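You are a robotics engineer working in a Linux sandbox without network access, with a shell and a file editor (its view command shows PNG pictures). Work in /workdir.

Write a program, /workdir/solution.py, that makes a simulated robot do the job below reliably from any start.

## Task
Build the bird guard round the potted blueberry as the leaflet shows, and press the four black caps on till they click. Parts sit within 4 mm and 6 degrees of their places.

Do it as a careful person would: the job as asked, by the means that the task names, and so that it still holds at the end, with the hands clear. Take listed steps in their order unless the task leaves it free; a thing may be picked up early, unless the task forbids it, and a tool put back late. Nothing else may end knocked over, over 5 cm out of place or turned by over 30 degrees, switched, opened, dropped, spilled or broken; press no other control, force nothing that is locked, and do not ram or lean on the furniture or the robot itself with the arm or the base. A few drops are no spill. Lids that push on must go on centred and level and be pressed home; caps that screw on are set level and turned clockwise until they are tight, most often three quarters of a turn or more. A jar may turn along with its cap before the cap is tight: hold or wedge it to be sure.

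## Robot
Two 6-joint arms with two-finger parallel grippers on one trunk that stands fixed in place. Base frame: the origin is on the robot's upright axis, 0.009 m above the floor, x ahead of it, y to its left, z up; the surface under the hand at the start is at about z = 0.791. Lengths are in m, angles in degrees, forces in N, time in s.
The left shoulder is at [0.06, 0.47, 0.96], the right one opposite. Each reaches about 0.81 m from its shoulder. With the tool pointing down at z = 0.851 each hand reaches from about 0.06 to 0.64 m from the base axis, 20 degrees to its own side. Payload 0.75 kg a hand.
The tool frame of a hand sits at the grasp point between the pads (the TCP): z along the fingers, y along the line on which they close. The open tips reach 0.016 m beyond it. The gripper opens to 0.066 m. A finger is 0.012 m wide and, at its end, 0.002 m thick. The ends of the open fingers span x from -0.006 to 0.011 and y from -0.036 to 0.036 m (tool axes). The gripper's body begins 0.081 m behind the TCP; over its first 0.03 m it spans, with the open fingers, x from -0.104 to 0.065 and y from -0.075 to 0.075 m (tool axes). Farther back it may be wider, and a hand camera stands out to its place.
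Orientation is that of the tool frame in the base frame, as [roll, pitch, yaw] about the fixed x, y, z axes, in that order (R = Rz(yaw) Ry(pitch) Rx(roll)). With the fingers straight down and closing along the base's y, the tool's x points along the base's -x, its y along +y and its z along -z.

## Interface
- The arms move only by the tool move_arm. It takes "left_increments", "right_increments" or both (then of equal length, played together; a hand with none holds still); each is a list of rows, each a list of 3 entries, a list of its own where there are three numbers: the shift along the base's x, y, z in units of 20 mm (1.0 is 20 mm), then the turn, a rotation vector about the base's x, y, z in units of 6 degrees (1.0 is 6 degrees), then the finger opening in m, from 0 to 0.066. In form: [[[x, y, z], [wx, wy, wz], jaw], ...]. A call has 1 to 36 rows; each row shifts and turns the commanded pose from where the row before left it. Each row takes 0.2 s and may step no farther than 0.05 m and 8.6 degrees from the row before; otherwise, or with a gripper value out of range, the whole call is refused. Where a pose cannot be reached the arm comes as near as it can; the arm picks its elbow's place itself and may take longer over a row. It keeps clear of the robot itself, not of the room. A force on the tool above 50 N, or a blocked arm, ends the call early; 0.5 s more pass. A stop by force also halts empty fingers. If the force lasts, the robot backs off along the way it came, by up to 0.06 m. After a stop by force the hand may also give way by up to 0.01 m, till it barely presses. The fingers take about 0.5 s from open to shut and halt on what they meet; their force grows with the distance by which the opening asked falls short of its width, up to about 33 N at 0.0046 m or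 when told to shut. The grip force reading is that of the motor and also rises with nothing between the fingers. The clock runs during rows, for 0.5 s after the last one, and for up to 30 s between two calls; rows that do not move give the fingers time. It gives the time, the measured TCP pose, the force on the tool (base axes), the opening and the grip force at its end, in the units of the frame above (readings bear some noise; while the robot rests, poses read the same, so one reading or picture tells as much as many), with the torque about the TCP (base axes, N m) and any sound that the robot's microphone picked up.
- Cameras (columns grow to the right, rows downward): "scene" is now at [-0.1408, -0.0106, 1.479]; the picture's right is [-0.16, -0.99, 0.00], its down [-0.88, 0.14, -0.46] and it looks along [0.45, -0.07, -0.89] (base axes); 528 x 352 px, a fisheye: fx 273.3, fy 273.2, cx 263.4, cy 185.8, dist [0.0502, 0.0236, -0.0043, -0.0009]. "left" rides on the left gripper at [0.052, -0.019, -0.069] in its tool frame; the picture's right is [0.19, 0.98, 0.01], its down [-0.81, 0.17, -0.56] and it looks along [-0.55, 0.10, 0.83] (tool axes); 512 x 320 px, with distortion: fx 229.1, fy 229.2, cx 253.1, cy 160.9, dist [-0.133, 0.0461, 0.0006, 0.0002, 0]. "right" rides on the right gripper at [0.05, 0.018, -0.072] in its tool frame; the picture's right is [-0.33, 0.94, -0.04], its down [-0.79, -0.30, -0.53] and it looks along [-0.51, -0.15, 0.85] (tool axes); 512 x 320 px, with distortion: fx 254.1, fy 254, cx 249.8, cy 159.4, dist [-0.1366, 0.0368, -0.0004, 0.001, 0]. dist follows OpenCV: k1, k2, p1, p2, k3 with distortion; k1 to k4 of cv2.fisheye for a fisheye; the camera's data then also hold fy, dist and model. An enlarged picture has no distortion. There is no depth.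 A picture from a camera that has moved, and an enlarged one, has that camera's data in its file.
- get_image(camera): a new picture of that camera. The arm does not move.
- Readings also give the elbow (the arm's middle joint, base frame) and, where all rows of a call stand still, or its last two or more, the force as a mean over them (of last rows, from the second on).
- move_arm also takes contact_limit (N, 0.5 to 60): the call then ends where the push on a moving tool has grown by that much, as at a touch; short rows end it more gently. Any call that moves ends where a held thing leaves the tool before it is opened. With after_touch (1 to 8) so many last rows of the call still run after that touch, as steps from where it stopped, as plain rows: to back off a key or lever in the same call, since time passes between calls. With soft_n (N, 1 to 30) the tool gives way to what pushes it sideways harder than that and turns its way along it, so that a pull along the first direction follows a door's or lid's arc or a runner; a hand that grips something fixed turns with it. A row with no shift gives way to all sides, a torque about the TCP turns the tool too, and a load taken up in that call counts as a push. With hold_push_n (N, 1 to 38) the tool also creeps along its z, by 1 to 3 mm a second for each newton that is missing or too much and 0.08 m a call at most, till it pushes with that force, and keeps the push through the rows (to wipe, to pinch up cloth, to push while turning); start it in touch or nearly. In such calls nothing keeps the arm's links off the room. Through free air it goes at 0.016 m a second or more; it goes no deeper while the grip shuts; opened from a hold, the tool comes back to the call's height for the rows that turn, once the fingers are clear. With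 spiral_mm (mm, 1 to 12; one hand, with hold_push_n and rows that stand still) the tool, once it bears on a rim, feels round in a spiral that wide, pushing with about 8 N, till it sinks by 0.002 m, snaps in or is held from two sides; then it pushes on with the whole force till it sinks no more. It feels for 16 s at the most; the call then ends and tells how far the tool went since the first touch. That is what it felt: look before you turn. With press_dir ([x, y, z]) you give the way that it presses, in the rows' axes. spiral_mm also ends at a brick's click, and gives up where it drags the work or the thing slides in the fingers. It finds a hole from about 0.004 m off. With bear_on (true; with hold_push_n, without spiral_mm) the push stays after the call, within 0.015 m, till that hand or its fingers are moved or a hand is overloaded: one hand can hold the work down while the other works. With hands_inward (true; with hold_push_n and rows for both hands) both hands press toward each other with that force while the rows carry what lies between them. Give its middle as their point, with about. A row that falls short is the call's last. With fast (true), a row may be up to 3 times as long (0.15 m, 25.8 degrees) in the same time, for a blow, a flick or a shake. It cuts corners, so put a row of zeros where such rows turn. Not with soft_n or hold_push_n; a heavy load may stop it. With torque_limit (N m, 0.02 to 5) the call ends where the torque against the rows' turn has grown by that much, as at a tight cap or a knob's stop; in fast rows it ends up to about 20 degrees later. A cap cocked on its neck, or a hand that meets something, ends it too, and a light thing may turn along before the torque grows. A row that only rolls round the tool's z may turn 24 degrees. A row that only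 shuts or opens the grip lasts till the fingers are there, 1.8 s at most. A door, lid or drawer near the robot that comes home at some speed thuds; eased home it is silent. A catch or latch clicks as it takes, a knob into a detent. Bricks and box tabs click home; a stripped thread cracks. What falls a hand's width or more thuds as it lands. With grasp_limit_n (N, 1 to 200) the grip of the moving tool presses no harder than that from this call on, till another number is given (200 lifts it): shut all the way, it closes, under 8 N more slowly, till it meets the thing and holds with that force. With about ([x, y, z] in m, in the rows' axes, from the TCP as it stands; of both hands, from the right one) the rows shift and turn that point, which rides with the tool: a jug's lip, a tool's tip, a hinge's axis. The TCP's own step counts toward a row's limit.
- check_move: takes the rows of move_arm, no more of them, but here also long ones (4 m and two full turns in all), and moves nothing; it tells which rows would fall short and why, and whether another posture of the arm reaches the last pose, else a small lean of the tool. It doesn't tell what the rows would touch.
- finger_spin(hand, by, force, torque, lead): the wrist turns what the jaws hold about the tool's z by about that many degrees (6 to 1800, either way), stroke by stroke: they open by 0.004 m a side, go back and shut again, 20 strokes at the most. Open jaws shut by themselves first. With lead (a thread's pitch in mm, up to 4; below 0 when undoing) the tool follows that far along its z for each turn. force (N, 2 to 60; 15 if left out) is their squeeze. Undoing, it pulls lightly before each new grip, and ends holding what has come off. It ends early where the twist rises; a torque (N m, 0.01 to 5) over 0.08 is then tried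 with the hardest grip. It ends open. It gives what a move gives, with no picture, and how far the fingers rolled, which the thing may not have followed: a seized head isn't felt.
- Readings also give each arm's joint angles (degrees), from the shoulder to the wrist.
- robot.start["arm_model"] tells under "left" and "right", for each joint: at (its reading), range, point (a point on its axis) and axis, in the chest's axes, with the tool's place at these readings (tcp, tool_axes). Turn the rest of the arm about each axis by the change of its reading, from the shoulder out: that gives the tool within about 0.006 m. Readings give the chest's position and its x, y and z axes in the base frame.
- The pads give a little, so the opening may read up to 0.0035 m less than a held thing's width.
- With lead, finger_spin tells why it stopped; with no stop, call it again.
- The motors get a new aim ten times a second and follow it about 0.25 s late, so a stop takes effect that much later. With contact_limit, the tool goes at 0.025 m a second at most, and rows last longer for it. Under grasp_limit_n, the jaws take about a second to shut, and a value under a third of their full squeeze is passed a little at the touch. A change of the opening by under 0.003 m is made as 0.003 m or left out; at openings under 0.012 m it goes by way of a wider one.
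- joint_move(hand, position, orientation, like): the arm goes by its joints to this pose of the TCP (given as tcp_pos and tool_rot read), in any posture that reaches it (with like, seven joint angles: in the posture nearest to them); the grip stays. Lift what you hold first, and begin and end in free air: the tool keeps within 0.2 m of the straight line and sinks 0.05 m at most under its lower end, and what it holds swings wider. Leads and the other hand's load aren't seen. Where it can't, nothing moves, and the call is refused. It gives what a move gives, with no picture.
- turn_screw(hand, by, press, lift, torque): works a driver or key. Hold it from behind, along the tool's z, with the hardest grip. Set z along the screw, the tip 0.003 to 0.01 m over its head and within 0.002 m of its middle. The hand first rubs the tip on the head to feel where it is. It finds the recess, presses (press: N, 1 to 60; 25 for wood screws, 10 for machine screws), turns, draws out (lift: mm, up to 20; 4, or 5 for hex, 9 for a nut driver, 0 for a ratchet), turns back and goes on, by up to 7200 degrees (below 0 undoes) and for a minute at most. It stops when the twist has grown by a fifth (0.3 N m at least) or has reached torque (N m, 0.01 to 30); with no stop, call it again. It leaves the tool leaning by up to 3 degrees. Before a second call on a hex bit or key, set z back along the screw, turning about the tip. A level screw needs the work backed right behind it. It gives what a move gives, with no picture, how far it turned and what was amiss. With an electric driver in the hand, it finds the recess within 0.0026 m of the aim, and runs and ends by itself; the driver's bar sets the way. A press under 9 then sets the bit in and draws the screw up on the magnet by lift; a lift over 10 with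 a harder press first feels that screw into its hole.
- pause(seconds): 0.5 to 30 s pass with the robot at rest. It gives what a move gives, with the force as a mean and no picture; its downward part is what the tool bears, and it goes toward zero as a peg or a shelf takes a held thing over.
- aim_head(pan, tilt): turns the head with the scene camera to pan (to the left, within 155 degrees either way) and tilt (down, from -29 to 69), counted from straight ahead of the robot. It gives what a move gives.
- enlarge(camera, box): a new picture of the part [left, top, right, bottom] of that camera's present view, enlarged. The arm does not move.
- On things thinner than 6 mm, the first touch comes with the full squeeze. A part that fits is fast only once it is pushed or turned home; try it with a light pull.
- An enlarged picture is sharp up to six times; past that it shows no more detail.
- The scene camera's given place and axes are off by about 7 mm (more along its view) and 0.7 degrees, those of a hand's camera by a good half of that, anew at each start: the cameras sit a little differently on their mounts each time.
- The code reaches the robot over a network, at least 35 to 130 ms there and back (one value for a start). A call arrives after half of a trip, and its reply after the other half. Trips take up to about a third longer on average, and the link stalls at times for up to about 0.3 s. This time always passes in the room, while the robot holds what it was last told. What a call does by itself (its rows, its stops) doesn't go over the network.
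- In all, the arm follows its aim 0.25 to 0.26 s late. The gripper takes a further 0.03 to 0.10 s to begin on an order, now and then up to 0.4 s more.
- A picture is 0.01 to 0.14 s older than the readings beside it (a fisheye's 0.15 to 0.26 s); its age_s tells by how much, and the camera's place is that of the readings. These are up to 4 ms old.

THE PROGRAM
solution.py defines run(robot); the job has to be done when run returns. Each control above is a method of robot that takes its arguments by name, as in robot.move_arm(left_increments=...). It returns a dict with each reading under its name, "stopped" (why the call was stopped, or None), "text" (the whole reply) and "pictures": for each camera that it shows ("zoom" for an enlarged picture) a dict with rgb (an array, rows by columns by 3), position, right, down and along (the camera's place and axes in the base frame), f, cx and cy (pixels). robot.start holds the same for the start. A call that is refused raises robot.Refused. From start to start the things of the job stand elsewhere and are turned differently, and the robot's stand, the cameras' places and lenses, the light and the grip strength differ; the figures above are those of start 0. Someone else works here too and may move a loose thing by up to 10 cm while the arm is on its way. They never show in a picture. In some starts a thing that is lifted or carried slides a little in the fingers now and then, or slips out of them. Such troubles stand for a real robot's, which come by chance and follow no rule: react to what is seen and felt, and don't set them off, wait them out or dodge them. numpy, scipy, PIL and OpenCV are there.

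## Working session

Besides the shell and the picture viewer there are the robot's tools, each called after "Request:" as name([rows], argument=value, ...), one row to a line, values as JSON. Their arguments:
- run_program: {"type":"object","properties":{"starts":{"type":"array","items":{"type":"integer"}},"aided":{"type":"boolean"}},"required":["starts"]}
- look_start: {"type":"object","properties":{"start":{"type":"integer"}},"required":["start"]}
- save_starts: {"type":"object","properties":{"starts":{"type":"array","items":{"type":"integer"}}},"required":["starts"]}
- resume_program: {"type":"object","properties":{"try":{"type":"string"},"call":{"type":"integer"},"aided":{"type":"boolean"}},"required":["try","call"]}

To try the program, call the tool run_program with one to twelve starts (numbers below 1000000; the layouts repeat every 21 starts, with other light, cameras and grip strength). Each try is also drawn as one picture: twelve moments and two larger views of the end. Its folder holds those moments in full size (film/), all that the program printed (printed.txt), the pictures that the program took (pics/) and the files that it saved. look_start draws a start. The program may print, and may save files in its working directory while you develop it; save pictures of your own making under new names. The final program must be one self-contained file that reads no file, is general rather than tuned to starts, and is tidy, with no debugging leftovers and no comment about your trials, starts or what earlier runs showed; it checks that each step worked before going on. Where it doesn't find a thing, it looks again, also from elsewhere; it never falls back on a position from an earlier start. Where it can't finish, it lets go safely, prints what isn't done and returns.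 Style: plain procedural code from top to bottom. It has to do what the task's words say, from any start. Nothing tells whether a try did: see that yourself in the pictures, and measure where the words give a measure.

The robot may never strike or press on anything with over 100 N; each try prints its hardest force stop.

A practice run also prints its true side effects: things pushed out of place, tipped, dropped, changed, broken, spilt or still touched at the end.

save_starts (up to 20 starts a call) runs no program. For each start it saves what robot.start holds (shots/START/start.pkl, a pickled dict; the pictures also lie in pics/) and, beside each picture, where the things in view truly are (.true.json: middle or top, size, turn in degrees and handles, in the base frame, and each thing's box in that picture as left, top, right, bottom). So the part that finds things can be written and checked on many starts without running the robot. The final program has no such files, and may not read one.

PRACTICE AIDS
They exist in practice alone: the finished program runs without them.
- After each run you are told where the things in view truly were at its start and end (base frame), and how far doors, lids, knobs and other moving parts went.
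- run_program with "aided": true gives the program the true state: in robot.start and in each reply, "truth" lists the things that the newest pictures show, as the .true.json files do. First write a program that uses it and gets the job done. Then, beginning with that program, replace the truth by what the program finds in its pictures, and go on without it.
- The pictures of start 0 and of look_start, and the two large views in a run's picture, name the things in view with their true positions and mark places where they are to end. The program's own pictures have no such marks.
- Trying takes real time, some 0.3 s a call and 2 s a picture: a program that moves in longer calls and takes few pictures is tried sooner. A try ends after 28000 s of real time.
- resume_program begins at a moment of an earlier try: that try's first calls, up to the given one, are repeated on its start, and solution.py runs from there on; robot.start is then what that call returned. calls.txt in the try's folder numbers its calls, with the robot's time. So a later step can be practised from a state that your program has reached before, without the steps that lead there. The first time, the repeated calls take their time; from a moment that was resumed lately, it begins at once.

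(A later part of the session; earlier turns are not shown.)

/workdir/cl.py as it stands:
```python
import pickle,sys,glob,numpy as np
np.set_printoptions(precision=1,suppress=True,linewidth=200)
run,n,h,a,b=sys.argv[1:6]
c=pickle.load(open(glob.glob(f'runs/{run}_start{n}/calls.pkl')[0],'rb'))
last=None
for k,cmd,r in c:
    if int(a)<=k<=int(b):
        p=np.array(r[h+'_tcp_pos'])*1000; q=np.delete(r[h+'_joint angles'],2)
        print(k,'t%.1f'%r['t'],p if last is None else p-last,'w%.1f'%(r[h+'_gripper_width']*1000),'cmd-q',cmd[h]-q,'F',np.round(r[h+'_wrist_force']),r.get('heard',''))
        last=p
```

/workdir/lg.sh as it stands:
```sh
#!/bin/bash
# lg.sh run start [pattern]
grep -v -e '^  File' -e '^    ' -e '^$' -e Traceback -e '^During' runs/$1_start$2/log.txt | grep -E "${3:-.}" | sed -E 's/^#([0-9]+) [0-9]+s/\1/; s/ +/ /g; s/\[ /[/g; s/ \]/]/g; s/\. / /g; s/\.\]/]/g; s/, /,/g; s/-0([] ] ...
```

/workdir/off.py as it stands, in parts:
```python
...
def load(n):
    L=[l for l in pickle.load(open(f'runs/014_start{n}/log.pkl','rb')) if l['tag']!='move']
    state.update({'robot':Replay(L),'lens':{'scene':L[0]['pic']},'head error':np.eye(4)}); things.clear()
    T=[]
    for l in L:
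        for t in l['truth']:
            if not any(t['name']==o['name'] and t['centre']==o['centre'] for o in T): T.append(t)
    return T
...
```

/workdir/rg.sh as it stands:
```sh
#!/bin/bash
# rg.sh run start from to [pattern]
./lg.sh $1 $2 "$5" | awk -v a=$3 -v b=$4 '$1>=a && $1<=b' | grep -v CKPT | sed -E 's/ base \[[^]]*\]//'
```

View /workdir/v/a.jpg

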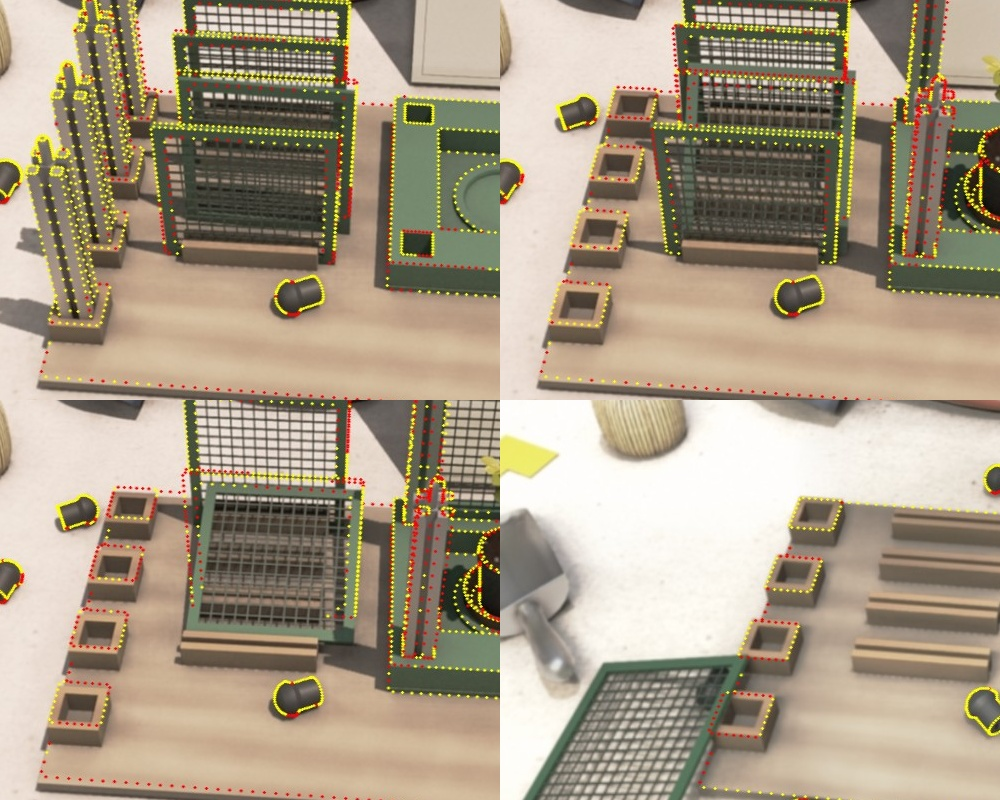

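```bash
cd /workdir && python3 - <<'EOF'
import pickle,glob
for f in sorted(glob.glob('runs/021_start41/o/*.pkl')):
    if int(f.split('/')[-1][:4])>160: break
    T=pickle.load(open(f,'rb'))[3]
    print(f[-15:-4],sorted({(u['centre'][0],u['tilt']) for u in T if u['name']=='mesh panel'}))
EOF
W=160 ./rg.sh 021 41 118 153 | grep -v 'to seat'; python3 cl.py 021 41 right 118 130 | cut -c1-120; W=160 ./lg.sh 021 46 '!!|SETB|survey' | cut -c1-130
```

```text
0065_survey [(0.454, 1), (0.494, 4), (0.551, 1), (0.599, 1)]
0068_saucer [(0.454, 1), (0.494, 4), (0.551, 1), (0.599, 1)]
0074_saucer [(0.454, 1), (0.494, 4), (0.551, 1), (0.599, 1)]
0080_saucer [(0.454, 1), (0.494, 4), (0.551, 1), (0.599, 1)]
0086_saucer [(0.454, 1), (0.494, 4), (0.551, 1), (0.599, 1)]
0093_saucer [(0.454, 1), (0.494, 4), (0.551, 1), (0.599, 1)]
/0095_plant [(0.454, 1), (0.494, 4), (0.551, 1), (0.599, 1)]
/0100_plant [(0.454, 1), (0.494, 4), (0.551, 1), (0.599, 1)]
/0104_plant [(0.454, 1), (0.494, 4), (0.551, 1), (0.599, 1)]
/0112_plant [(0.454, 1), (0.494, 5), (0.551, 1), (0.599, 1)]
/0118_plant [(0.454, 1), (0.494, 5), (0.551, 1), (0.599, 1)]
o/0121_post [(0.454, 1), (0.494, 5), (0.551, 1), (0.599, 1)]
o/0127_post [(0.454, 1), (0.494, 5), (0.551, 1), (0.599, 1)]
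o/0132_post [(0.454, 1), (0.494, 5), (0.551, 1), (0.599, 1)]
o/0139_post [(0.454, 1), (0.494, 5), (0.551, 1), (0.599, 1)]
o/0147_post [(0.454, 1), (0.495, 5), (0.551, 1), (0.599, 1)]
o/0153_post [(0.454, 1), (0.51, 40), (0.556, 4), (0.599, 1)]
o/0156_post [(0.454, 1), (0.51, 40), (0.556, 4), (0.599, 1)]
118 match plant slr 0.71 [0.2 0.1 0.4 -0.1 0 0] 
118 plan right seat 1.0 grip [0 0 154.6] t65 [[55,50,52,60,32,-71],[49,41,67,-73,50,94]]
121 match post sr 0.61 [0.1 -0.2 -0.1 -0.1 0 0.1] err [2.8 -2 -1.3] lean 1.2/0
124 took right post True width 21.6 32.6 [0.3 0.4 0.3 -0.2 0 -0.2]
127 match post sr 0.64 [0.5 2.5 -3.9 0 -0.2 -0.3] err [6.9 0 -5.6] lean 2.1/2
127 plan right seat 0.4 grip [-2.4 0.1 158.7] t65 [[49,41,67,-73,50,94]]
132 match post slr 0.63 [7.9 -1.5 4.3 -0.4 -3.9 -0.2] 
139 match post slr 0.63 [0.3 -1.3 -0.6 -0.5 -0.2 0] 
147 match post slr 0.78 [-0.3 2.1 -0.6 0.6 -0.1 0] 
153 match post lr 0.66 [-0.2 -0.1 -0.2 0 0.1 0.1] 
153 plan left hand over 2.1 grip [0 0 74.8] t55 [[51,24,112,-94,37,125],[48,13,93,55,42,-75]]
119 t233.0 [389.5 121.5 977.2] w39.2 cmd-q [-0.2 -0.6 -0.7  0.6 -0.2 -0.2] F [ -6. -10.   3.] 
122 t234.3 [ 2.8 12.4 -6.3] w39.2 cmd-q [ 0.2 -0.5 -1.  -0.1 -0.1  0.5] F [ -9. -14.   1.] 
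123 t236.1 [  1.5  32.2 -15.9] w39.2 cmd-q [-0.  -0.6 -1.   0.1  0.5  0.4] F [-12. -16.   2.] 
124 t237.1 [0.2 0.1 0.5] w21.6 cmd-q [ 0.  -0.7 -0.5  0.6  0.2 -0.5] F [-7. -8.  1.] 
125 t239.3 [-0.2 -0.8 18.9] w21.6 cmd-q [ 0.1 -3.8 -0.9  0.2 -0.2  0.3] F [  2.   4. -14.] 
128 t248.7 [ 182.3 -270.    32.5] w21.6 cmd-q [-0.1 -0.4  0.3 -1.5 -0.2  1.1] F [0. 1. 4.] 
66 survey sa93 pl86 ro72 po84 po84 po80 po73 pa85 pa80 pa78 pa81 sc78 ca81
459 !! None ['heard: snap']
470 survey sc77 ca83 ca82 ca77
497 !! stopped in row 3 (left hand): the held thing left the tool; the commanded pose is now the measured one []
532 !! stopped in row 3 (right hand): the force on the tool passed its limit at 50 N (the readings are from after the stop); the c
569 !! stopped in row 3 (right hand): the force on the tool passed its limit at 52 N (the readings are from after the stop); the c
597 !! None ['heard: snap']
598 !! None ['heard: pop']
600 !! None ['heard: snap']
813 !! None ['heard: snap']
880 !! stopped in row 3 (left hand): the force on the tool passed its limit at 51 N (the readings are from after the stop); the co
922 !! None ['heard: pop']
923 !! None ['heard: snap']
1062 !! None ['heard: snap']
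```

```bash
cd /workdir && ls && wc -l src/*.py && cat /tmp/c0.txt /tmp/c1.txt | tail -20; ls -la capset*.pkl; cat mk.sh; ls runs | tail -20
```

```text
__pycache__
cal4.pkl
calx4.pkl
caps_019.pkl
cl.py
dev.py
devlib.py
ed.py
exp1.py
exp2.py
exp3.py
exp4.py
exp5.py
exp6.py
exp7.py
gb.py
kin.py
lay.py
lg.sh
mk.sh
mont.py
mot0.py
off.py
old
pics
rg.sh
runs
scarer_views.pkl
shots
solution.py
src
start0
t1.py
t10.py
t11.py
t12.py
t12b.py
t13.py
t14.py
t15.py
t16.py
t17.py
t18.py
t19.py
t2.py
t20.py
t21.py
t22.py
t23.py
t24.py
t25.py
t26.py
t27.py
t28.py
t29.py
t3.py
t30.py
t31.py
t32.py
t33.py
t34.py
t35.py
t36.py
t37.py
t38.py
t39.py
t4.py
t40.py
t41.py
t42.py
t43.py
t5.py
t6.py
t7.py
t8.py
t9.py
tr.py
truth.py
v
vis.py
  162 src/a_geometry.py
  156 src/b_shapes.py
  301 src/c_vision.py
  277 src/d_motion.py
  366 src/e_survey.py
  292 src/f_plan.py
  355 src/g_skills.py
  120 src/h_main.py
 2029 total
runs/019_start12/o/0064_survey.pkl 336
runs/019_start15/o/0064_survey.pkl 336
runs/019_start16/o/0065_survey.pkl 336
runs/019_start21/o/0407_survey.pkl 336
runs/019_start23/o/0482_survey.pkl 336
runs/019_start25/o/0449_survey.pkl 324
runs/019_start3/o/0511_survey.pkl 336
runs/019_start9/o/0066_survey.pkl 336
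runs/019_start12/o/0688_survey.pkl 312
runs/019_start15/o/0501_survey.pkl 312
runs/019_start21/o/0065_survey.pkl 336
runs/019_start23/o/0064_survey.pkl 336
runs/019_start25/o/0065_survey.pkl 336
runs/019_start3/o/0065_survey.pkl 324
runs/019_start5/o/0066_survey.pkl 336
runs/020_start0/o/0065_survey.pkl 336
#!/bin/bash
# mk.sh            -> final program;  mk.sh dev < experiment -> with harness
cd /workdir; python3 - <<'PY'
import glob
open('solution.py','w').write('\n\n\n'.join(open(f).read().strip('\n') for f in sorted(glob.glob('src/[a-z]_*.py')))+'\n')
PY
if [ "$1" = dev ]; then cat dev.py >> solution.py; cat >> solution.py; fi
python3 -m py_compile solution.py && wc -l solution.py
020_start13
020_start14
020_start18
020_start2
020_start31
020_start4
020_start6
020_start7
021_start22
021_start24
021_start30
021_start32
021_start34
021_start35
021_start37
021_start40
021_start41
021_start46
021_start49
022_start22ls: cannot access 'capset*.pkl': No such file or directory
```

```bash
cd /workdir && cat src/a_geometry.py src/b_shapes.py
```

```text
"""Build the bird guard round the potted blueberry.

The parts are found by matching the edges of their known shapes to the pictures. The guard's base
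serves as a gauge for the errors of the arms and cameras. Then each part is fetched, measured in the
hand, seated and checked, in the leaflet's order.

Lengths are in m, joint angles in degrees, and a pose is a 4 x 4 matrix in the robot's base frame.
"""
from contextlib import suppress

import cv2
import numpy as np
from scipy.optimize import least_squares
from scipy.spatial import ConvexHull
from scipy.spatial.transform import Rotation

X, Y, Z = 0, 1, 2
SIDE = {'left': 1, 'right': -1}
OTHER = {'left': 'right', 'right': 'left'}

state = {}   # the robot, its latest readings and what is known of the room
arms = {}    # per hand: its commanded pose, its calibration and the part that it holds
shapes = {}  # per kind of thing: its edges and convex solids
things = []  # all that stands in the work space, each with its kind and pose
chance = np.random.default_rng(0)


class Setback(Exception):
    """A step did not work."""


# ---------------------------------------------------------------- geometry

def unit(v):
    return v / (np.linalg.norm(v, axis=-1, keepdims=True) + 1e-12)


def shift(x=0.0, y=0.0, z=0.0):
    T = np.zeros(np.broadcast(x, y, z).shape + (4, 4)) + np.eye(4)
    T[..., X, 3], T[..., Y, 3], T[..., Z, 3] = x, y, z
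    return T


def turn(axis, degrees):
    a = np.radians(degrees)
    i, j = (axis + 1) % 3, (axis + 2) % 3
    T = np.zeros(np.shape(a) + (4, 4)) + np.eye(4)
    T[..., i, i] = T[..., j, j] = np.cos(a)
    T[..., j, i] = np.sin(a)
    T[..., i, j] = -np.sin(a)
    return T


def inv(T):
    return np.linalg.inv(T)


def apply(T, points):
    return np.asarray(points) @ T[:3, :3].T + T[:3, 3]


def nudge(T, step):
    """T shifted by step[:3] and turned about its own origin by the rotation vector step[3:]."""
    U = T.copy()
    U[:3, 3] += step[:3]
    U[:3, :3] = cv2.Rodrigues(np.array(step[3:6], float))[0] @ T[:3, :3]
    return U


def between(A, B):
    """The step that nudges A onto B."""
    return np.r_[B[:3, 3] - A[:3, 3], Rotation.from_matrix(B[:3, :3] @ A[:3, :3].T).as_rotvec()]


def heading(v):
    return np.degrees(np.arctan2(v[Y], v[X]))


def lean(T):
    return np.degrees(np.arccos(np.clip(T[..., Z, Z], -1, 1)))


def upright(T):
    return shift(*T[:3, 3]) @ turn(Z, heading(T[:3, X]))


def grid(*axes):
    return [a.ravel() for a in np.meshgrid(*axes, indexing='ij')]


def span(reach, step):
    n = int(round(reach / step))
    return step * np.arange(-n, n + 1)


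# ---------------------------------------------------------------- arm kinematics

UPPER_ARM, ELBOW_OFFSET, FOREARM, HAND = 0.3, 0.06, 0.3, 0.1997


def shoulder(hand):
    return np.array([0.06, 0.47 * SIDE[hand], 0.96])


def links(hand, q):
    """The frames of the upper arm, forearm, wrist and tool."""
    s = -SIDE[hand]
    q = np.transpose(q)
    upper = arms[hand]['shoulder'] @ turn(Z, s * q[0]) @ turn(Y, q[1])
    fore = upper @ shift(ELBOW_OFFSET, 0, UPPER_ARM) @ turn(Y, q[2] - 90)
    wrist = fore @ shift(FOREARM) @ turn(X, s * q[3]) @ turn(Y, q[4])
    return upper, fore, wrist, wrist @ turn(X, s * q[5]) @ shift(HAND) @ turn(Y, 90)


def forward(hand, q):
    return links(hand, q)[3]


def inverse(hand, T):
    """Joint angles for tool poses, with the elbow up and the wrist bent down."""
    s = -SIDE[hand]
    T = inv(arms[hand]['shoulder']) @ T
    w = T[..., :3, 3] - HAND * T[..., :3, Z]
    a, b = np.hypot(ELBOW_OFFSET, UPPER_ARM), FOREARM
    d = np.clip(np.linalg.norm(w, axis=-1), 0.02, a + b - 1e-6)
    kink = np.degrees(np.arctan2(ELBOW_OFFSET, UPPER_ARM))
    bearing = np.degrees(np.arctan2(w[..., Y], w[..., X]))
    rise = np.arctan2(w[..., Z], np.hypot(w[..., X], w[..., Y]))
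    q2 = 90 - kink - np.degrees(rise + np.arccos((a * a + d * d - b * b) / (2 * a * d)))
    q3 = 180 + kink - np.degrees(np.arccos((a * a + b * b - d * d) / (2 * a * b)))
    M = turn(Y, 90 - q2 - q3) @ turn(Z, -bearing) @ T @ turn(Y, -90)
    q4 = np.degrees(np.arctan2(M[..., 1, 0], -M[..., 2, 0]))
    q5 = np.degrees(np.arccos(np.clip(M[..., 0, 0], -1, 1)))
    q6 = np.degrees(np.arctan2(M[..., 0, 1], M[..., 0, 2]))
    return np.stack([s * bearing, q2, q3, s * q4, q5, s * q6], -1)


def strain(q):
    """0 for an easy posture, about 4 close to a limit or a singularity, infinite beyond."""
    low, easy_low = np.array([[-100, -80, 24, -165, 13, -165], [-90, -60, 58, -120, 32, -135]])
    high, easy_high = np.array([[120, 68, 160, 165, 119, 167], [100, 58, 140, 120, 103, 135]])
    excess = np.maximum(0, np.maximum((easy_low - q) / (easy_low - low), (q - easy_high) / (high - easy_high)))
    return np.where(excess.max(-1) > 1.15, np.inf, (excess ** 2 + 3 * np.minimum(excess, 1.05) ** 8).sum(-1))


def joint_axes(hand, q):
    """For each joint a point on its axis, and that axis."""
    s = -SIDE[hand]
    upper, fore, wrist, _ = links(hand, q)
    points = np.array([T[:3, 3] for T in (upper, upper, fore, wrist, wrist, wrist)])
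    return points, np.array([[0, 0, s], upper[:3, Y], fore[:3, Y], s * fore[:3, X], wrist[:3, Y], s * wrist[:3, X]])


def gravity_torques(hand, q):
    upper, fore, _, tool = links(hand, q)
    points, axes = joint_axes(hand, q)
    torques = np.zeros(6)
    for joints, mass, centre in ((2, 0.8, apply(upper, [0.02, 0, 0.2])), (3, 0.73, apply(fore, [0.19, 0, 0])),
                                 (6, 0.72, apply(tool, [-0.02, 0, -0.105]))):
        lever = centre - points[:joints]
        torques[:joints] += 9.81 * mass * (lever[:, X] * axes[:joints, Y] - lever[:, Y] * axes[:joints, X])
    return torques
# ---------------------------------------------------------------- shapes (drawn in mm)

BASE_TOP, BASE_FLOOR, PITCH = 31, 5, 70
POST_SHOULDER, POST_TOP, POST_HALF = 168, 188.5, 11.1
PANEL_HALF, PANEL_TOP = 64, 140.3
SAUCER_FLOOR, ROOF_PLATE, ROOF_BOSS = 3.5, 5, 31.5
BOARD_THICK = 12
HOLDERS = {'post': [(-100 + 70.3 * i, 312) for i in range(4)],  # fixed to the board, from its middle
           'panel': [(-30.6 + 48.6 * i, 195.8) for i in range(4)],
           'scarer': [(71, -118.5)]}


def line(a, b, step=5):
    """Edge samples, each a point and a direction."""
    a, b = np.array(a, float), np.array(b, float)
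    n = max(1, round(np.linalg.norm(b - a) / step))
    return np.hstack([a + (b - a) * (np.arange(n)[:, None] + 0.5) / n, np.tile(unit(b - a), (n, 1))])


def rectangle(x, y, z, half_x, half_y, step=5):
    P = [(x + i * half_x, y + j * half_y, z) for i, j in ((1, 1), (-1, 1), (-1, -1), (1, -1))]
    return np.vstack([line(P[i - 1], P[i], step) for i in range(4)])


def square(centre, z, half, step=5):
    return rectangle(centre, centre, z, half, half, step)


def arc(centre, z, radius, angles):
    c, s = np.cos(angles), np.sin(angles)
    return np.c_[centre + radius * c, centre + radius * s, z + 0 * c, -s, c, 0 * c]


def circle(centre, z, radius, n):
    return arc(centre, z, radius, np.arange(n) * 2 * np.pi / n)


def fourfold(*edges):
    pairs = np.vstack(edges).reshape(-1, 3)
    return np.vstack([apply(turn(Z, a), pairs).reshape(-1, 6) for a in (0, 90, 180, 270)])


def block(xs, ys, zs):
    return np.transpose(grid(xs, ys, zs)).astype(float)


def lathe(profile, angles=range(0, 360, 30)):
    return np.vstack([apply(turn(Z, a), [(r, 0, z) for r, z in profile]) for a in angles])


def skin(hull, step):
    """Points all over a convex hull's surface, about a step apart."""
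    points = []
    for corners in hull.points[hull.simplices]:
        n = int(2 * np.ptp(corners, axis=0).max() / step) + 1
        i, j = np.triu_indices(n + 1)
        points.append(np.c_[i, j - i, n - j] @ corners / n)
    points = np.vstack(points)
    points = points[np.argsort(-np.linalg.norm(points - hull.points.mean(0), axis=1))]
    first = np.unique(np.floor((points - hull.points.mean(0)) / step), axis=0, return_index=True)[1]
    return points[first]


def shape(scale, solids, edges=(), profiles=(), step=10):
    """Convex solids given by their corners, sharp edges, and profiles of surfaces that are round about z."""
    hulls = [ConvexHull(np.asarray(corners) * scale) for corners in solids]
    points = np.vstack([skin(h, step * scale) for h in hulls])
    middle = (points.min(0) + points.max(0)) / 2
    return {'planes': [np.unique(h.equations.round(6), axis=0) for h in hulls],
            'corners': [h.points for h in hulls],
            'skin': points, 'middle': middle, 'radius': np.linalg.norm(points - middle, axis=1).max(),
            'edges': np.vstack([np.zeros((0, 6)), *edges]) * [scale, scale, scale, 1, 1, 1],
            'profiles': [np.array(p) * scale for p in profiles]}


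def draw_kit(scale):
    """The kit's shapes, with scale metres to a drawn millimetre."""
    state['scale'] = scale
    shapes['base'] = shape(
        scale, [apply(turn(Z, a), block((54.2, 89.7), (-89.7, 89.7), (0, BASE_TOP))) for a in (0, 90, 180, 270)]
        + [block((-55, 55), (-55, 55), (0, BASE_FLOOR))],
        [square(0, 0, 89.7, 7), square(0, BASE_TOP, 89.7), square(0, BASE_TOP, 54.2), square(0, BASE_FLOOR, 54.2, 7),
         fourfold(square(PITCH, BASE_TOP, 11.4, 3)), circle(0, 10, 39.7, 36)], step=18)

    h, top = POST_HALF, POST_SHOULDER
    pin = [(4.2, top), (4.2, 185), (2.3, POST_TOP)]
    shapes['post'] = shape(
        scale, [block((-h, h), (-h, h), (0, top)), lathe(pin, range(0, 360, 45))],
        [fourfold(line((h, h, 0), (h, h, top), 7), line((h, 2.7, 0), (h, 2.7, top - 4), 12),
                  line((2.7, h, 0), (2.7, h, top - 4), 12), square((h + 4.4) / 2, top, (h - 4.4) / 2, 2.3),
                  square((h + 2.7) / 2, 0, (h - 2.7) / 2, 2)), circle(0, POST_TOP, 2.3, 8)], [pin])
    shapes['pin'] = shape(scale, [lathe(pin, range(0, 360, 45))], [circle(0, POST_TOP, 2.3, 8)], [pin])

    w, top = PANEL_HALF, PANEL_TOP
    bars = [((w, 0), (w, top), 5), ((-w, 0), (-w, top), 5), ((-w, top), (w, top), 4), ((-w, 0), (w, 0), 6),
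            ((w - 8.4, 10), (w - 8.4, top - 10), 9), ((8.4 - w, 10), (8.4 - w, top - 10), 9),
            ((9 - w, top - 9.2), (w - 9, top - 9.2), 8), ((9 - w, 9.2), (w - 9, 9.2), 9)]
    shapes['panel'] = shape(scale, [block((-1.9, 1.9), (-w, w), (0, top))],
                            [line((x, *a), (x, *b), step) for x in (-1.9, 1.9) for a, b, step in bars], step=12)

    boss = [(10.2, ROOF_PLATE), (10.2, ROOF_BOSS)]
    shapes['roof'] = shape(
        scale, [block((-84.2, 84.2), (-84.2, 84.2), (0, ROOF_PLATE)), lathe(boss)],
        [square(0, 0, 84.2, 7), square(0, ROOF_PLATE, 84.2, 6), circle(0, ROOF_BOSS, 10.2, 20),
         circle(0, ROOF_BOSS, 5.4, 14), fourfold(circle(PITCH, ROOF_PLATE, 5.9, 12), square(30, ROOF_PLATE, 21.5, 9))],
        [boss], step=14)

    wall = [(29.5, 0), (34, 17.8), (32.9, 17.8), (27.6, SAUCER_FLOOR)]
    shapes['saucer'] = shape(
        scale, [lathe(wall, (a, a + 24)) for a in range(0, 360, 24)] + [lathe([(29.5, 0), (29.5, SAUCER_FLOOR)])],
        [circle(0, 0, 29.5, 40), circle(0, 17.8, 34, 60), circle(0, 17.8, 32.2, 30), circle(0, 4.4, 27, 30)])

    body, collar = [(20.3, 0), (25.2, 47.7)], [(26.9, 47.7), (26.9, 56)]
    crown = [(14, 98), (31, 112), (31, 136), (14, 150)]
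    shapes['plant'] = shape(
        scale, [lathe(body), lathe(collar), lathe(crown, range(0, 360, 45)), block((-3, 3), (-3, 3), (56, 100))],
        [circle(0, 0, 20.3, 40), circle(0, 56, 26.9, 48), circle(0, 56, 24.9, 30)], [body, collar])

    stem, kite = [(2.9, 0), (2.9, 73)], [(4, -0.8, 0), (21.8, -13.9, 0), (26.4, 0.2, 0), (18.3, 10.3, 0)]
    vanes = [apply(shift(z=66.6) @ turn(Z, a) @ turn(X, 29), kite) for a in range(46, 360, 60)]
    shapes['scarer'] = shape(
        scale, [lathe(stem)] + [np.vstack([vane, vane - [0, 0, 0.8]]) for vane in vanes],
        [circle(0, 0, 2.9, 12)] + [line(vane[i - 1], vane[i], 3.5) for vane in vanes for i in range(4)], [stem], step=7)

    neck = [(10.1, 0), (10.1, 17)]
    knob = [(10.1, 17), (12.8, 21), (11.4, 25.4), (8.4, 28.9), (4.6, 31.2), (0.5, 32)]
    shapes['cap'] = shape(scale, [lathe(neck), lathe(knob)], [circle(0, 0, 10.1, 28)], [neck, knob], step=6)

    solids = [block((-150, 150), (-333, 333), (-BOARD_THICK, 0))]
    edges = [rectangle(0, 0, z, 149.6, 331.8, 8) for z in (0, -BOARD_THICK)]
    for kind, half_x, half_y, top in (('post', 18.3, 18.3, 20.6), ('panel', 8, 53, 18), ('scarer', 10, 10, 20.6)):
        for x, y in HOLDERS[kind]:
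            solids.append(block((x - half_x, x + half_x), (y - half_y, y + half_y), (0, top)))
            edges += [rectangle(x, y, top, half_x, half_y)] * (kind == 'post')
    shapes['board'] = shape(scale, solids, edges, step=60)

    # Seen from the board: the bench, and the room kept for the leaflet and for what stands behind and beside it.
    leaflet = np.vstack([block((162, 600), (-430, 82), [-12]), block((205, 600), (-430, 82), [270])])
    shapes['bench'] = shape(scale, [block((-230, 900), (-900, 900), (-200, -BOARD_THICK)), leaflet,
                                    block((280, 900), (-900, 900), (-12, 400)), block((-190, 900), (445, 900), (-12, 65)),
                                    block((-190, 900), (540, 900), (-12, 325)),
                                    block((-190, 900), (-900, -425), (-12, 325))], step=300)


def draw_robot():
    shapes['finger'] = shape(0.001, [np.vstack([block((-3, 11), (0, 2.5), [16]), block((-27, 30), (0, 28), [-50]),
                                                block((-22, 22), (0, 30), [-62])])], step=8)
    shapes['forearm'] = shape(0.001, [block((0, 315), (-30, 30), (-26, 26))], step=26)
    for hand in SIDE:
        cube = apply(arms[hand]['mount'], block((-9, 9), (-9, 9), (-22, -4)) / 1000) * 1000
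        shapes[hand] = shape(0.001, [block((-20, 20), (-75, 75), (-104, -64)), cube,
                                     block((-108, -60), (-22, 22), (-135, -88)),
                                     block((-62, -20), (-18, 18), (-133, -86)),
                                     block((-28, 28), (-32, 32), (-215, -104))], step=16)
    shapes['stand'] = shape(0.001, [block((-300, 190), (-600, 600), (500, 850)),
                                    block((-300, -40), (-100, 100), (850, 1600))], step=300)
```

```bash
cd /workdir && cat src/c_vision.py
```

```text
# ---------------------------------------------------------------- pictures

def given_pose(picture):
    T = shift(*picture['position'])
    U, _, V = np.linalg.svd(np.transpose([picture['right'], picture['down'], picture['along']]))
    T[:3, :3] = U @ V
    return T


def camera_pose(camera):
    if camera == 'scene':
        return state['head error'] @ given_pose(state['lens']['scene'])
    return tool_pose(camera) @ arms[camera]['mount']


def lens_pixels(camera, eye, points):
    """Where points fall in the camera's plain picture; those outside it are left out."""
    lens = state['lens'][camera]
    P = apply(inv(eye), points)
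    P = P[(P[:, Z] > 0.02) & (np.hypot(P[:, X], P[:, Y]) < 1.7 * P[:, Z])]
    r = np.hypot(P[:, X], P[:, Y]) / P[:, Z] + 1e-9
    a = np.arctan(r) if lens.get('model') == 'fisheye' else r
    stretch = a * (1 + lens['dist'][0] * a ** 2 + lens['dist'][1] * a ** 4) / r
    pixels = lens['f'] * P[:, :2] * (stretch / P[:, Z])[:, None] + [lens['cx'], lens['cy']]
    return pixels[((pixels > 0) & (pixels < lens['rgb'].shape[1::-1])).all(1)]


def enlarged(camera, middle, half, distance):
    """A view of part of the camera's picture, no finer than half a millimetre a pixel at that distance."""
    box = [int(v) for v in (*(middle - half), *(middle + half))]
    picture = state['robot'].enlarge(camera=camera, box=box)['pictures']['zoom']
    shrink = min(1, distance / 0.00045 / picture['f'])
    image = cv2.resize(picture['rgb'].astype(np.float32), None, fx=shrink, fy=shrink, interpolation=cv2.INTER_AREA)
    return {'camera': camera, 'image': cv2.GaussianBlur(image, (0, 0), 0.7) + 20, 'f': picture['f'] * shrink,
            'centre': (np.array([picture['cx'], picture['cy']]) + 0.5) * shrink - 0.5,
            'eye': state['head error'] @ given_pose(picture) if camera == 'scene' else camera_pose(camera)}


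def snap(camera, points, margin=0.015):
    """An enlarged view of these points, or None if they lie outside the camera's picture."""
    lens, eye = state['lens'][camera], camera_pose(camera)
    pixels = lens_pixels(camera, eye, points)
    if len(pixels) < 0.15 * len(points):
        return None
    size = np.array(lens['rgb'].shape[1::-1])
    distance = np.linalg.norm(np.mean(points, 0) - eye[:3, 3])
    half = np.minimum(np.maximum(np.ptp(pixels, axis=0) / 2 + margin * lens['f'] / distance, 40), size / 2)
    return enlarged(camera, np.clip((pixels.min(0) + pixels.max(0)) / 2, half, size - half), half, distance)


def overview():
    """One sharp view of the whole work space, blended from enlarged pictures."""
    lens = state['lens']['scene']
    whole = {'camera': 'scene', 'eye': camera_pose('scene'), 'f': 1200, 'centre': np.array([770, 470])}
    total = np.full((940, 1540, 4), 1e-6, np.float32) * np.float32([200, 200, 200, 1])
    for offset in zip(*grid((-102, 0, 102), (-54, 48))):
        tile = enlarged('scene', np.add([lens['cx'], lens['cy']], offset), 58, 1)
        weight = np.outer(*[np.bartlett(n) for n in tile['image'].shape[:2]]).astype(np.float32)
        total += cv2.warpPerspective(np.dstack([tile['image'] * weight[..., None], weight]),
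                                     projection(whole)[:, :3] @ inv(projection(tile)[:, :3]), total.shape[1::-1])
    whole['image'] = total[..., :3] / total[..., 3:]
    bench = np.percentile(whole['image'][300:800:4, ::4], 80, axis=(0, 1))
    whole['white'] = np.float32(0.6 * bench + 0.4 * bench.mean())  # some of the bench's tint is its own
    return whole


def projection(view):
    return np.array([[view['f'], 0, view['centre'][X]], [0, view['f'], view['centre'][Y]], [0, 0, 1]]) \
        @ inv(view['eye'])[:3]


def project(view, points):
    P = apply(projection(view), points)
    return P[..., :2] / np.maximum(P[..., 2:], 1e-3)


def framed(view, points):
    pixels = project(view, points)
    return ((pixels > 3) & (pixels < np.array(view['image'].shape[1::-1]) - 4)).all(1) \
        & (apply(inv(view['eye']), points)[:, Z] > 0.03)


def colours_at(view, pixels):
    return cv2.remap(view['image'], np.float32(pixels), None, cv2.INTER_LINEAR, borderMode=cv2.BORDER_REPLICATE)


# ---------------------------------------------------------------- what a camera should see

def body(thing):
    return apply(thing['pose'], shapes[thing['kind']]['skin'])


def middle_of(thing):
    return apply(thing['pose'], shapes[thing['kind']]['middle'])


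def without(group, *left_out):
    return [t for t in group if not any(t is other for other in left_out)]


def move_group(group, pose):
    """Give the first thing this pose; the others go along."""
    move = pose @ inv(group[0]['pose'])
    for thing in group:
        thing['pose'] = move @ thing['pose']


def walls(solid_things, grow=0.0):
    """The planes of all their convex solids, and where each solid's planes begin."""
    planes = [np.zeros((0, 4))]
    for thing, extra in zip(solid_things, np.broadcast_to(grow, len(solid_things))):
        back = inv(thing['pose'])
        planes += [p @ back - [0, 0, 0, extra] for p in shapes[thing['kind']]['planes']]
    return np.vstack(planes).astype(np.float32), np.cumsum([len(p) for p in planes])[:-1]


def hidden(eye, points, blockers, target=None):
    """Which points the blockers hide from the eye."""
    middle = points.mean(0)
    ray, radius = unit(middle - eye), np.linalg.norm(points - middle, axis=1).max()
    near = [t for t in blockers if np.linalg.norm(np.cross(apply(t['pose'], shapes[t['kind']]['middle']) - eye, ray))
            < radius + shapes[t['kind']]['radius']]
    if not near:
        return np.zeros(len(points), bool)
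    planes, first = walls(near, [0.003 if 'hand' in t else -0.0002 if t is target else -0.001 for t in near])
    a = planes[:, :3] @ np.float32(eye) + planes[:, 3]
    b = np.float32(points) @ planes[:, :3].T + planes[:, 3]
    crossing = a / (a - b + 1e-12)
    enter = np.maximum.reduceat(np.where(a > 0, np.where(b > 0, 2, crossing), 0), first, axis=1)
    leave = np.minimum.reduceat(np.where((a <= 0) & (b > 0), crossing, 1), first, axis=1)
    return (enter < leave).any(1)


def contour(profile, eye):
    """Edge samples along the outline of a round surface, as seen from the eye."""
    r, z = profile.T
    cosines = (r[:-1] + np.diff(r) / np.diff(z) * (eye[Z] - z[:-1])) / (np.hypot(eye[X], eye[Y]) + 1e-9)
    edges = []
    for side in (-1, 1):
        angles = np.arctan2(eye[Y], eye[X]) + side * np.arccos(np.clip(cosines, -1, 1))
        for i, a in enumerate(angles):
            if abs(cosines[i]) < 1:
                edges.append(line(*arc(0, z[i:i + 2], r[i:i + 2], np.array([a, a]))[:, :3], 0.0018))
            n = round(abs(a - angles[i - 1]) * r[i] / 0.0018) if i else 0
            if n:
                edges.append(arc(0, z[i], r[i], np.linspace(angles[i - 1], a, 2 * n + 1)[1::2]))
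    return edges


def outline(view, kind, pose, blockers=()):
    """The visible edge samples of a thing: their points and directions in its own frame."""
    eye, target = view['eye'][:3, 3], {'kind': kind, 'pose': pose}
    edges = np.vstack([shapes[kind]['edges']]
                      + [e for profile in shapes[kind]['profiles'] for e in contour(profile, apply(inv(pose), eye))])
    return edges[~hidden(eye, apply(pose, edges[:, :3]), [target, *blockers], target)]


def draw_edges(view, pose, edges):
    """Where edge samples fall in a view, their normals there, and which of them lie inside it."""
    points = apply(pose, edges[:, :3])
    pixels = project(view, points)
    normals = unit(project(view, apply(pose, edges[:, :3] + 1e-4 * edges[:, 3:])) - pixels)[:, ::-1] * [1, -1]
    return pixels, normals, framed(view, points)


# ---------------------------------------------------------------- matching shapes to pictures

def edge_field(view, blur):
    """Per pixel, the edges' direction nearby as a doubled angle; of length 1 where it is clear."""
    if 'edges' not in view:
        image = np.log(view['image'])
        gx, gy = cv2.Scharr(image, -1, 1, 0) / 32, cv2.Scharr(image, -1, 0, 1) / 32
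        mean = np.full(3, 1 / 3, np.float32)
        field = np.dstack([(gx * gx - gy * gy) @ mean, 2 * (gx * gy) @ mean, (gx * gx + gy * gy) @ mean])
        floor = max(0.012 ** 2, 6 * np.percentile(field[::3, ::3, 2], 35))
        view['edges'] = field / (field[..., 2:] + np.float32(3 * floor))
    if blur not in view:
        field = cv2.GaussianBlur(view['edges'], (0, 0), blur)
        view[blur] = field[..., :2] / (field[..., 2:] * 0.8 + 0.2)
    return view[blur]


def agreement(view, field, edges, pose, poses):
    """Summed over the edge samples, how well they lie on the field's edges, for poses turned about like pose."""
    _, n, _ = draw_edges(view, pose, edges)
    doubled = np.float32([n[:, X] ** 2 - n[:, Y] ** 2, 2 * n[:, X] * n[:, Y]]).T.ravel()
    points = np.float32(np.c_[edges[:, :3], np.ones(len(edges))].T)
    sums = []
    for part in np.array_split(poses, len(poses) // 2000 + 1):
        P = (np.float32(projection(view) @ part).reshape(-1, 4) @ points).reshape(len(part), 3, -1)
        depth = np.maximum(P[:, Z], 1e-3)
        found = cv2.remap(field, P[:, X] / depth, P[:, Y] / depth, cv2.INTER_LINEAR)
        sums.append(found.reshape(len(part), -1) @ doubled)
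    return np.concatenate(sums)


def rate(views, kind, poses, blur, blockers):
    """The mean agreement for each of several poses near the first one."""
    total, count = np.zeros(len(poses)), 0
    for view in views:
        edges = outline(view, kind, poses[0], blockers)
        edges = edges[draw_edges(view, poses[0], edges)[2]]
        if len(edges):
            total += agreement(view, edge_field(view, blur), edges, poses[0], poses)
            count += len(edges)
    return total / max(count, 25)


def scatter(poses, freedom, about, count):
    """The poses, followed by random ones near them; each row of freedom is a typical step about that point."""
    steps = chance.normal(size=(count, len(freedom))) @ freedom
    moves = shift(*(about + steps[:, :3]).T)
    moves[:, :3, :3] = Rotation.from_rotvec(steps[:, 3:]).as_matrix()
    return np.concatenate([poses, moves @ shift(*-about) @ poses[np.arange(count) % len(poses)]])


def home_in(views, kind, pose, freedom, blockers, about):
    """The pose that agrees best with the views, by a random search from coarse to fine."""
    poses = pose[None]
    for size, blur, count, keep in ((1, 3, 1500, 40), (0.3, 2, 1000, 25), (0.12, 1, 700, 8), (0.04, 1, 300, 1)):
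        poses = scatter(poses, size * freedom, about, count)
        poses = poses[np.argsort(-rate(views, kind, poses, blur, blockers))[:keep]]
    return poses[0]


def nearest_edges(view, pixels, normals, reach):
    """Along each normal: the offset to the likeliest edge within reach, and its weight."""
    offsets = span(reach + 1.5, 0.5)
    colours = 0
    for along in range(-2, 3):
        middles = pixels + along * normals[:, ::-1] * [1, -1]
        colours = colours + colours_at(view, middles[:, None] + normals[:, None] * offsets[:, None])
    slope = np.sqrt((((colours[:, 2:] - colours[:, :-2]) / colours.mean(1, keepdims=True)) ** 2).mean(2))
    a, b, c = slope[:, :-2], slope[:, 1:-1], slope[:, 2:]
    peak = (b >= a) & (b > c) & (b > 0.012)
    where = np.where(peak, offsets[2:-2] + 0.25 * (a - c) / np.minimum(a - 2 * b + c, -1e-9), 0)
    weight = np.minimum(b / 0.06, 1) * peak
    best = np.arange(len(pixels)), (weight * np.exp(-1.4 * (where / reach) ** 2)).argmax(1)
    return where[best], weight[best]


def edge_equations(view, thing, blockers, reach):
    """For the thing's visible edge samples: place, pixels moved per metre, offset to the edge seen, and weight."""
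    edges = outline(view, thing['kind'], thing['pose'], without(blockers, thing))
    pixels, normals, inside = draw_edges(view, thing['pose'], edges)
    points, pixels, normals = apply(thing['pose'], edges[inside, :3]), pixels[inside], normals[inside]
    M = projection(view)
    slope = (normals @ M[:2, :3] - (normals * pixels).sum(1)[:, None] * M[Z, :3]) / apply(M, points)[:, 2:]
    return points, slope, *(nearest_edges(view, pixels, normals, reach) if len(points) else ([], []))


def fit(views, groups, blockers, reaches=(3, 2, 2), expected=None):
    """Move rigid groups of things onto their edges. Each group comes with its typical steps.

    These count from where the groups are, or for the first from the pose in which it was expected."""
    play = np.repeat([0.0006, 0.003], 3)  # of a hand's camera
    sizes = [len(freedom) for _, freedom in groups] + [6 * (v['camera'] != 'scene') for v in views]
    slots = [slice(end - n, end) for n, end in zip(sizes, np.cumsum(sizes))]
    total = np.zeros(sum(sizes))
    if expected is not None:
        total[slots[0]] = between(expected, groups[0][0][0]['pose']) @ np.linalg.pinv(groups[0][1])
    for reach in reaches:
        equations = [(np.zeros((0, len(total))), [], [])]
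        for view, view_slot in zip(views, slots[len(groups):]):
            for (group, freedom), slot in zip(groups, slots):
                for thing in group[:1] + [t for t in group[1:] if t['kind'] in ('post', 'roof')]:
                    points, slope, miss, weight = edge_equations(view, thing, blockers, reach)
                    J = np.zeros((len(points), len(total)))
                    J[:, slot] = np.c_[slope, np.cross(points - group[0]['pose'][:3, 3], slope)] @ freedom.T
                    if view['camera'] != 'scene':
                        J[:, view_slot] = -np.c_[slope, np.cross(points - view['eye'][:3, 3], slope)] * play
                    equations.append((J, miss, weight))
        J, miss, weight = (np.concatenate(column) for column in zip(*equations))
        step = np.zeros(len(total))
        for width in np.geomspace(reach / 1.5, max(0.7, reach / 5), 6):
            w = 0.3 * weight / (1 + ((J @ step - miss) / width) ** 2) ** 2
            step = np.linalg.solve(J.T @ (J * w[:, None]) + np.eye(len(total)), J.T @ (w * miss) - total)
        total += step
        for (group, freedom), slot in zip(groups, slots):
            move_group(group, nudge(group[0]['pose'], step[slot] @ freedom))
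        for view, slot in zip(views, slots[len(groups):]):
            if view['camera'] != 'scene':
                view['eye'] = nudge(view['eye'], step[slot] * play)


def best_match(views, kind, guesses, freedom, blockers, about=None):
    """Search round each guess; give the best pose, and its agreement with the views from about 0 to 1."""
    results = []
    for guess in guesses:
        pivot = apply(guess, shapes[kind]['middle']) if about is None else about
        steps = freedom + np.c_[np.cross(freedom[:, 3:], guess[:3, 3] - pivot), np.zeros((len(freedom), 3))]
        for start, favour in ((home_in(views, kind, guess, freedom, blockers, pivot), 0), (guess, 0.02)):
            thing, copies = {'kind': kind, 'pose': start}, [dict(view) for view in views]
            fit(copies, [([thing], steps)], blockers, expected=guess)
            results.append((thing['pose'], rate(copies, kind, thing['pose'][None], 1, blockers)[0] + favour))
    return max(results, key=lambda result: result[1])


def leeway(sideways, upward, tilt, yaw):
    """Typical steps of a standing thing, from mm and degrees."""
    return np.diag(np.r_[np.array([sideways, sideways, upward]) / 1000, np.radians([tilt, tilt, yaw])])
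```

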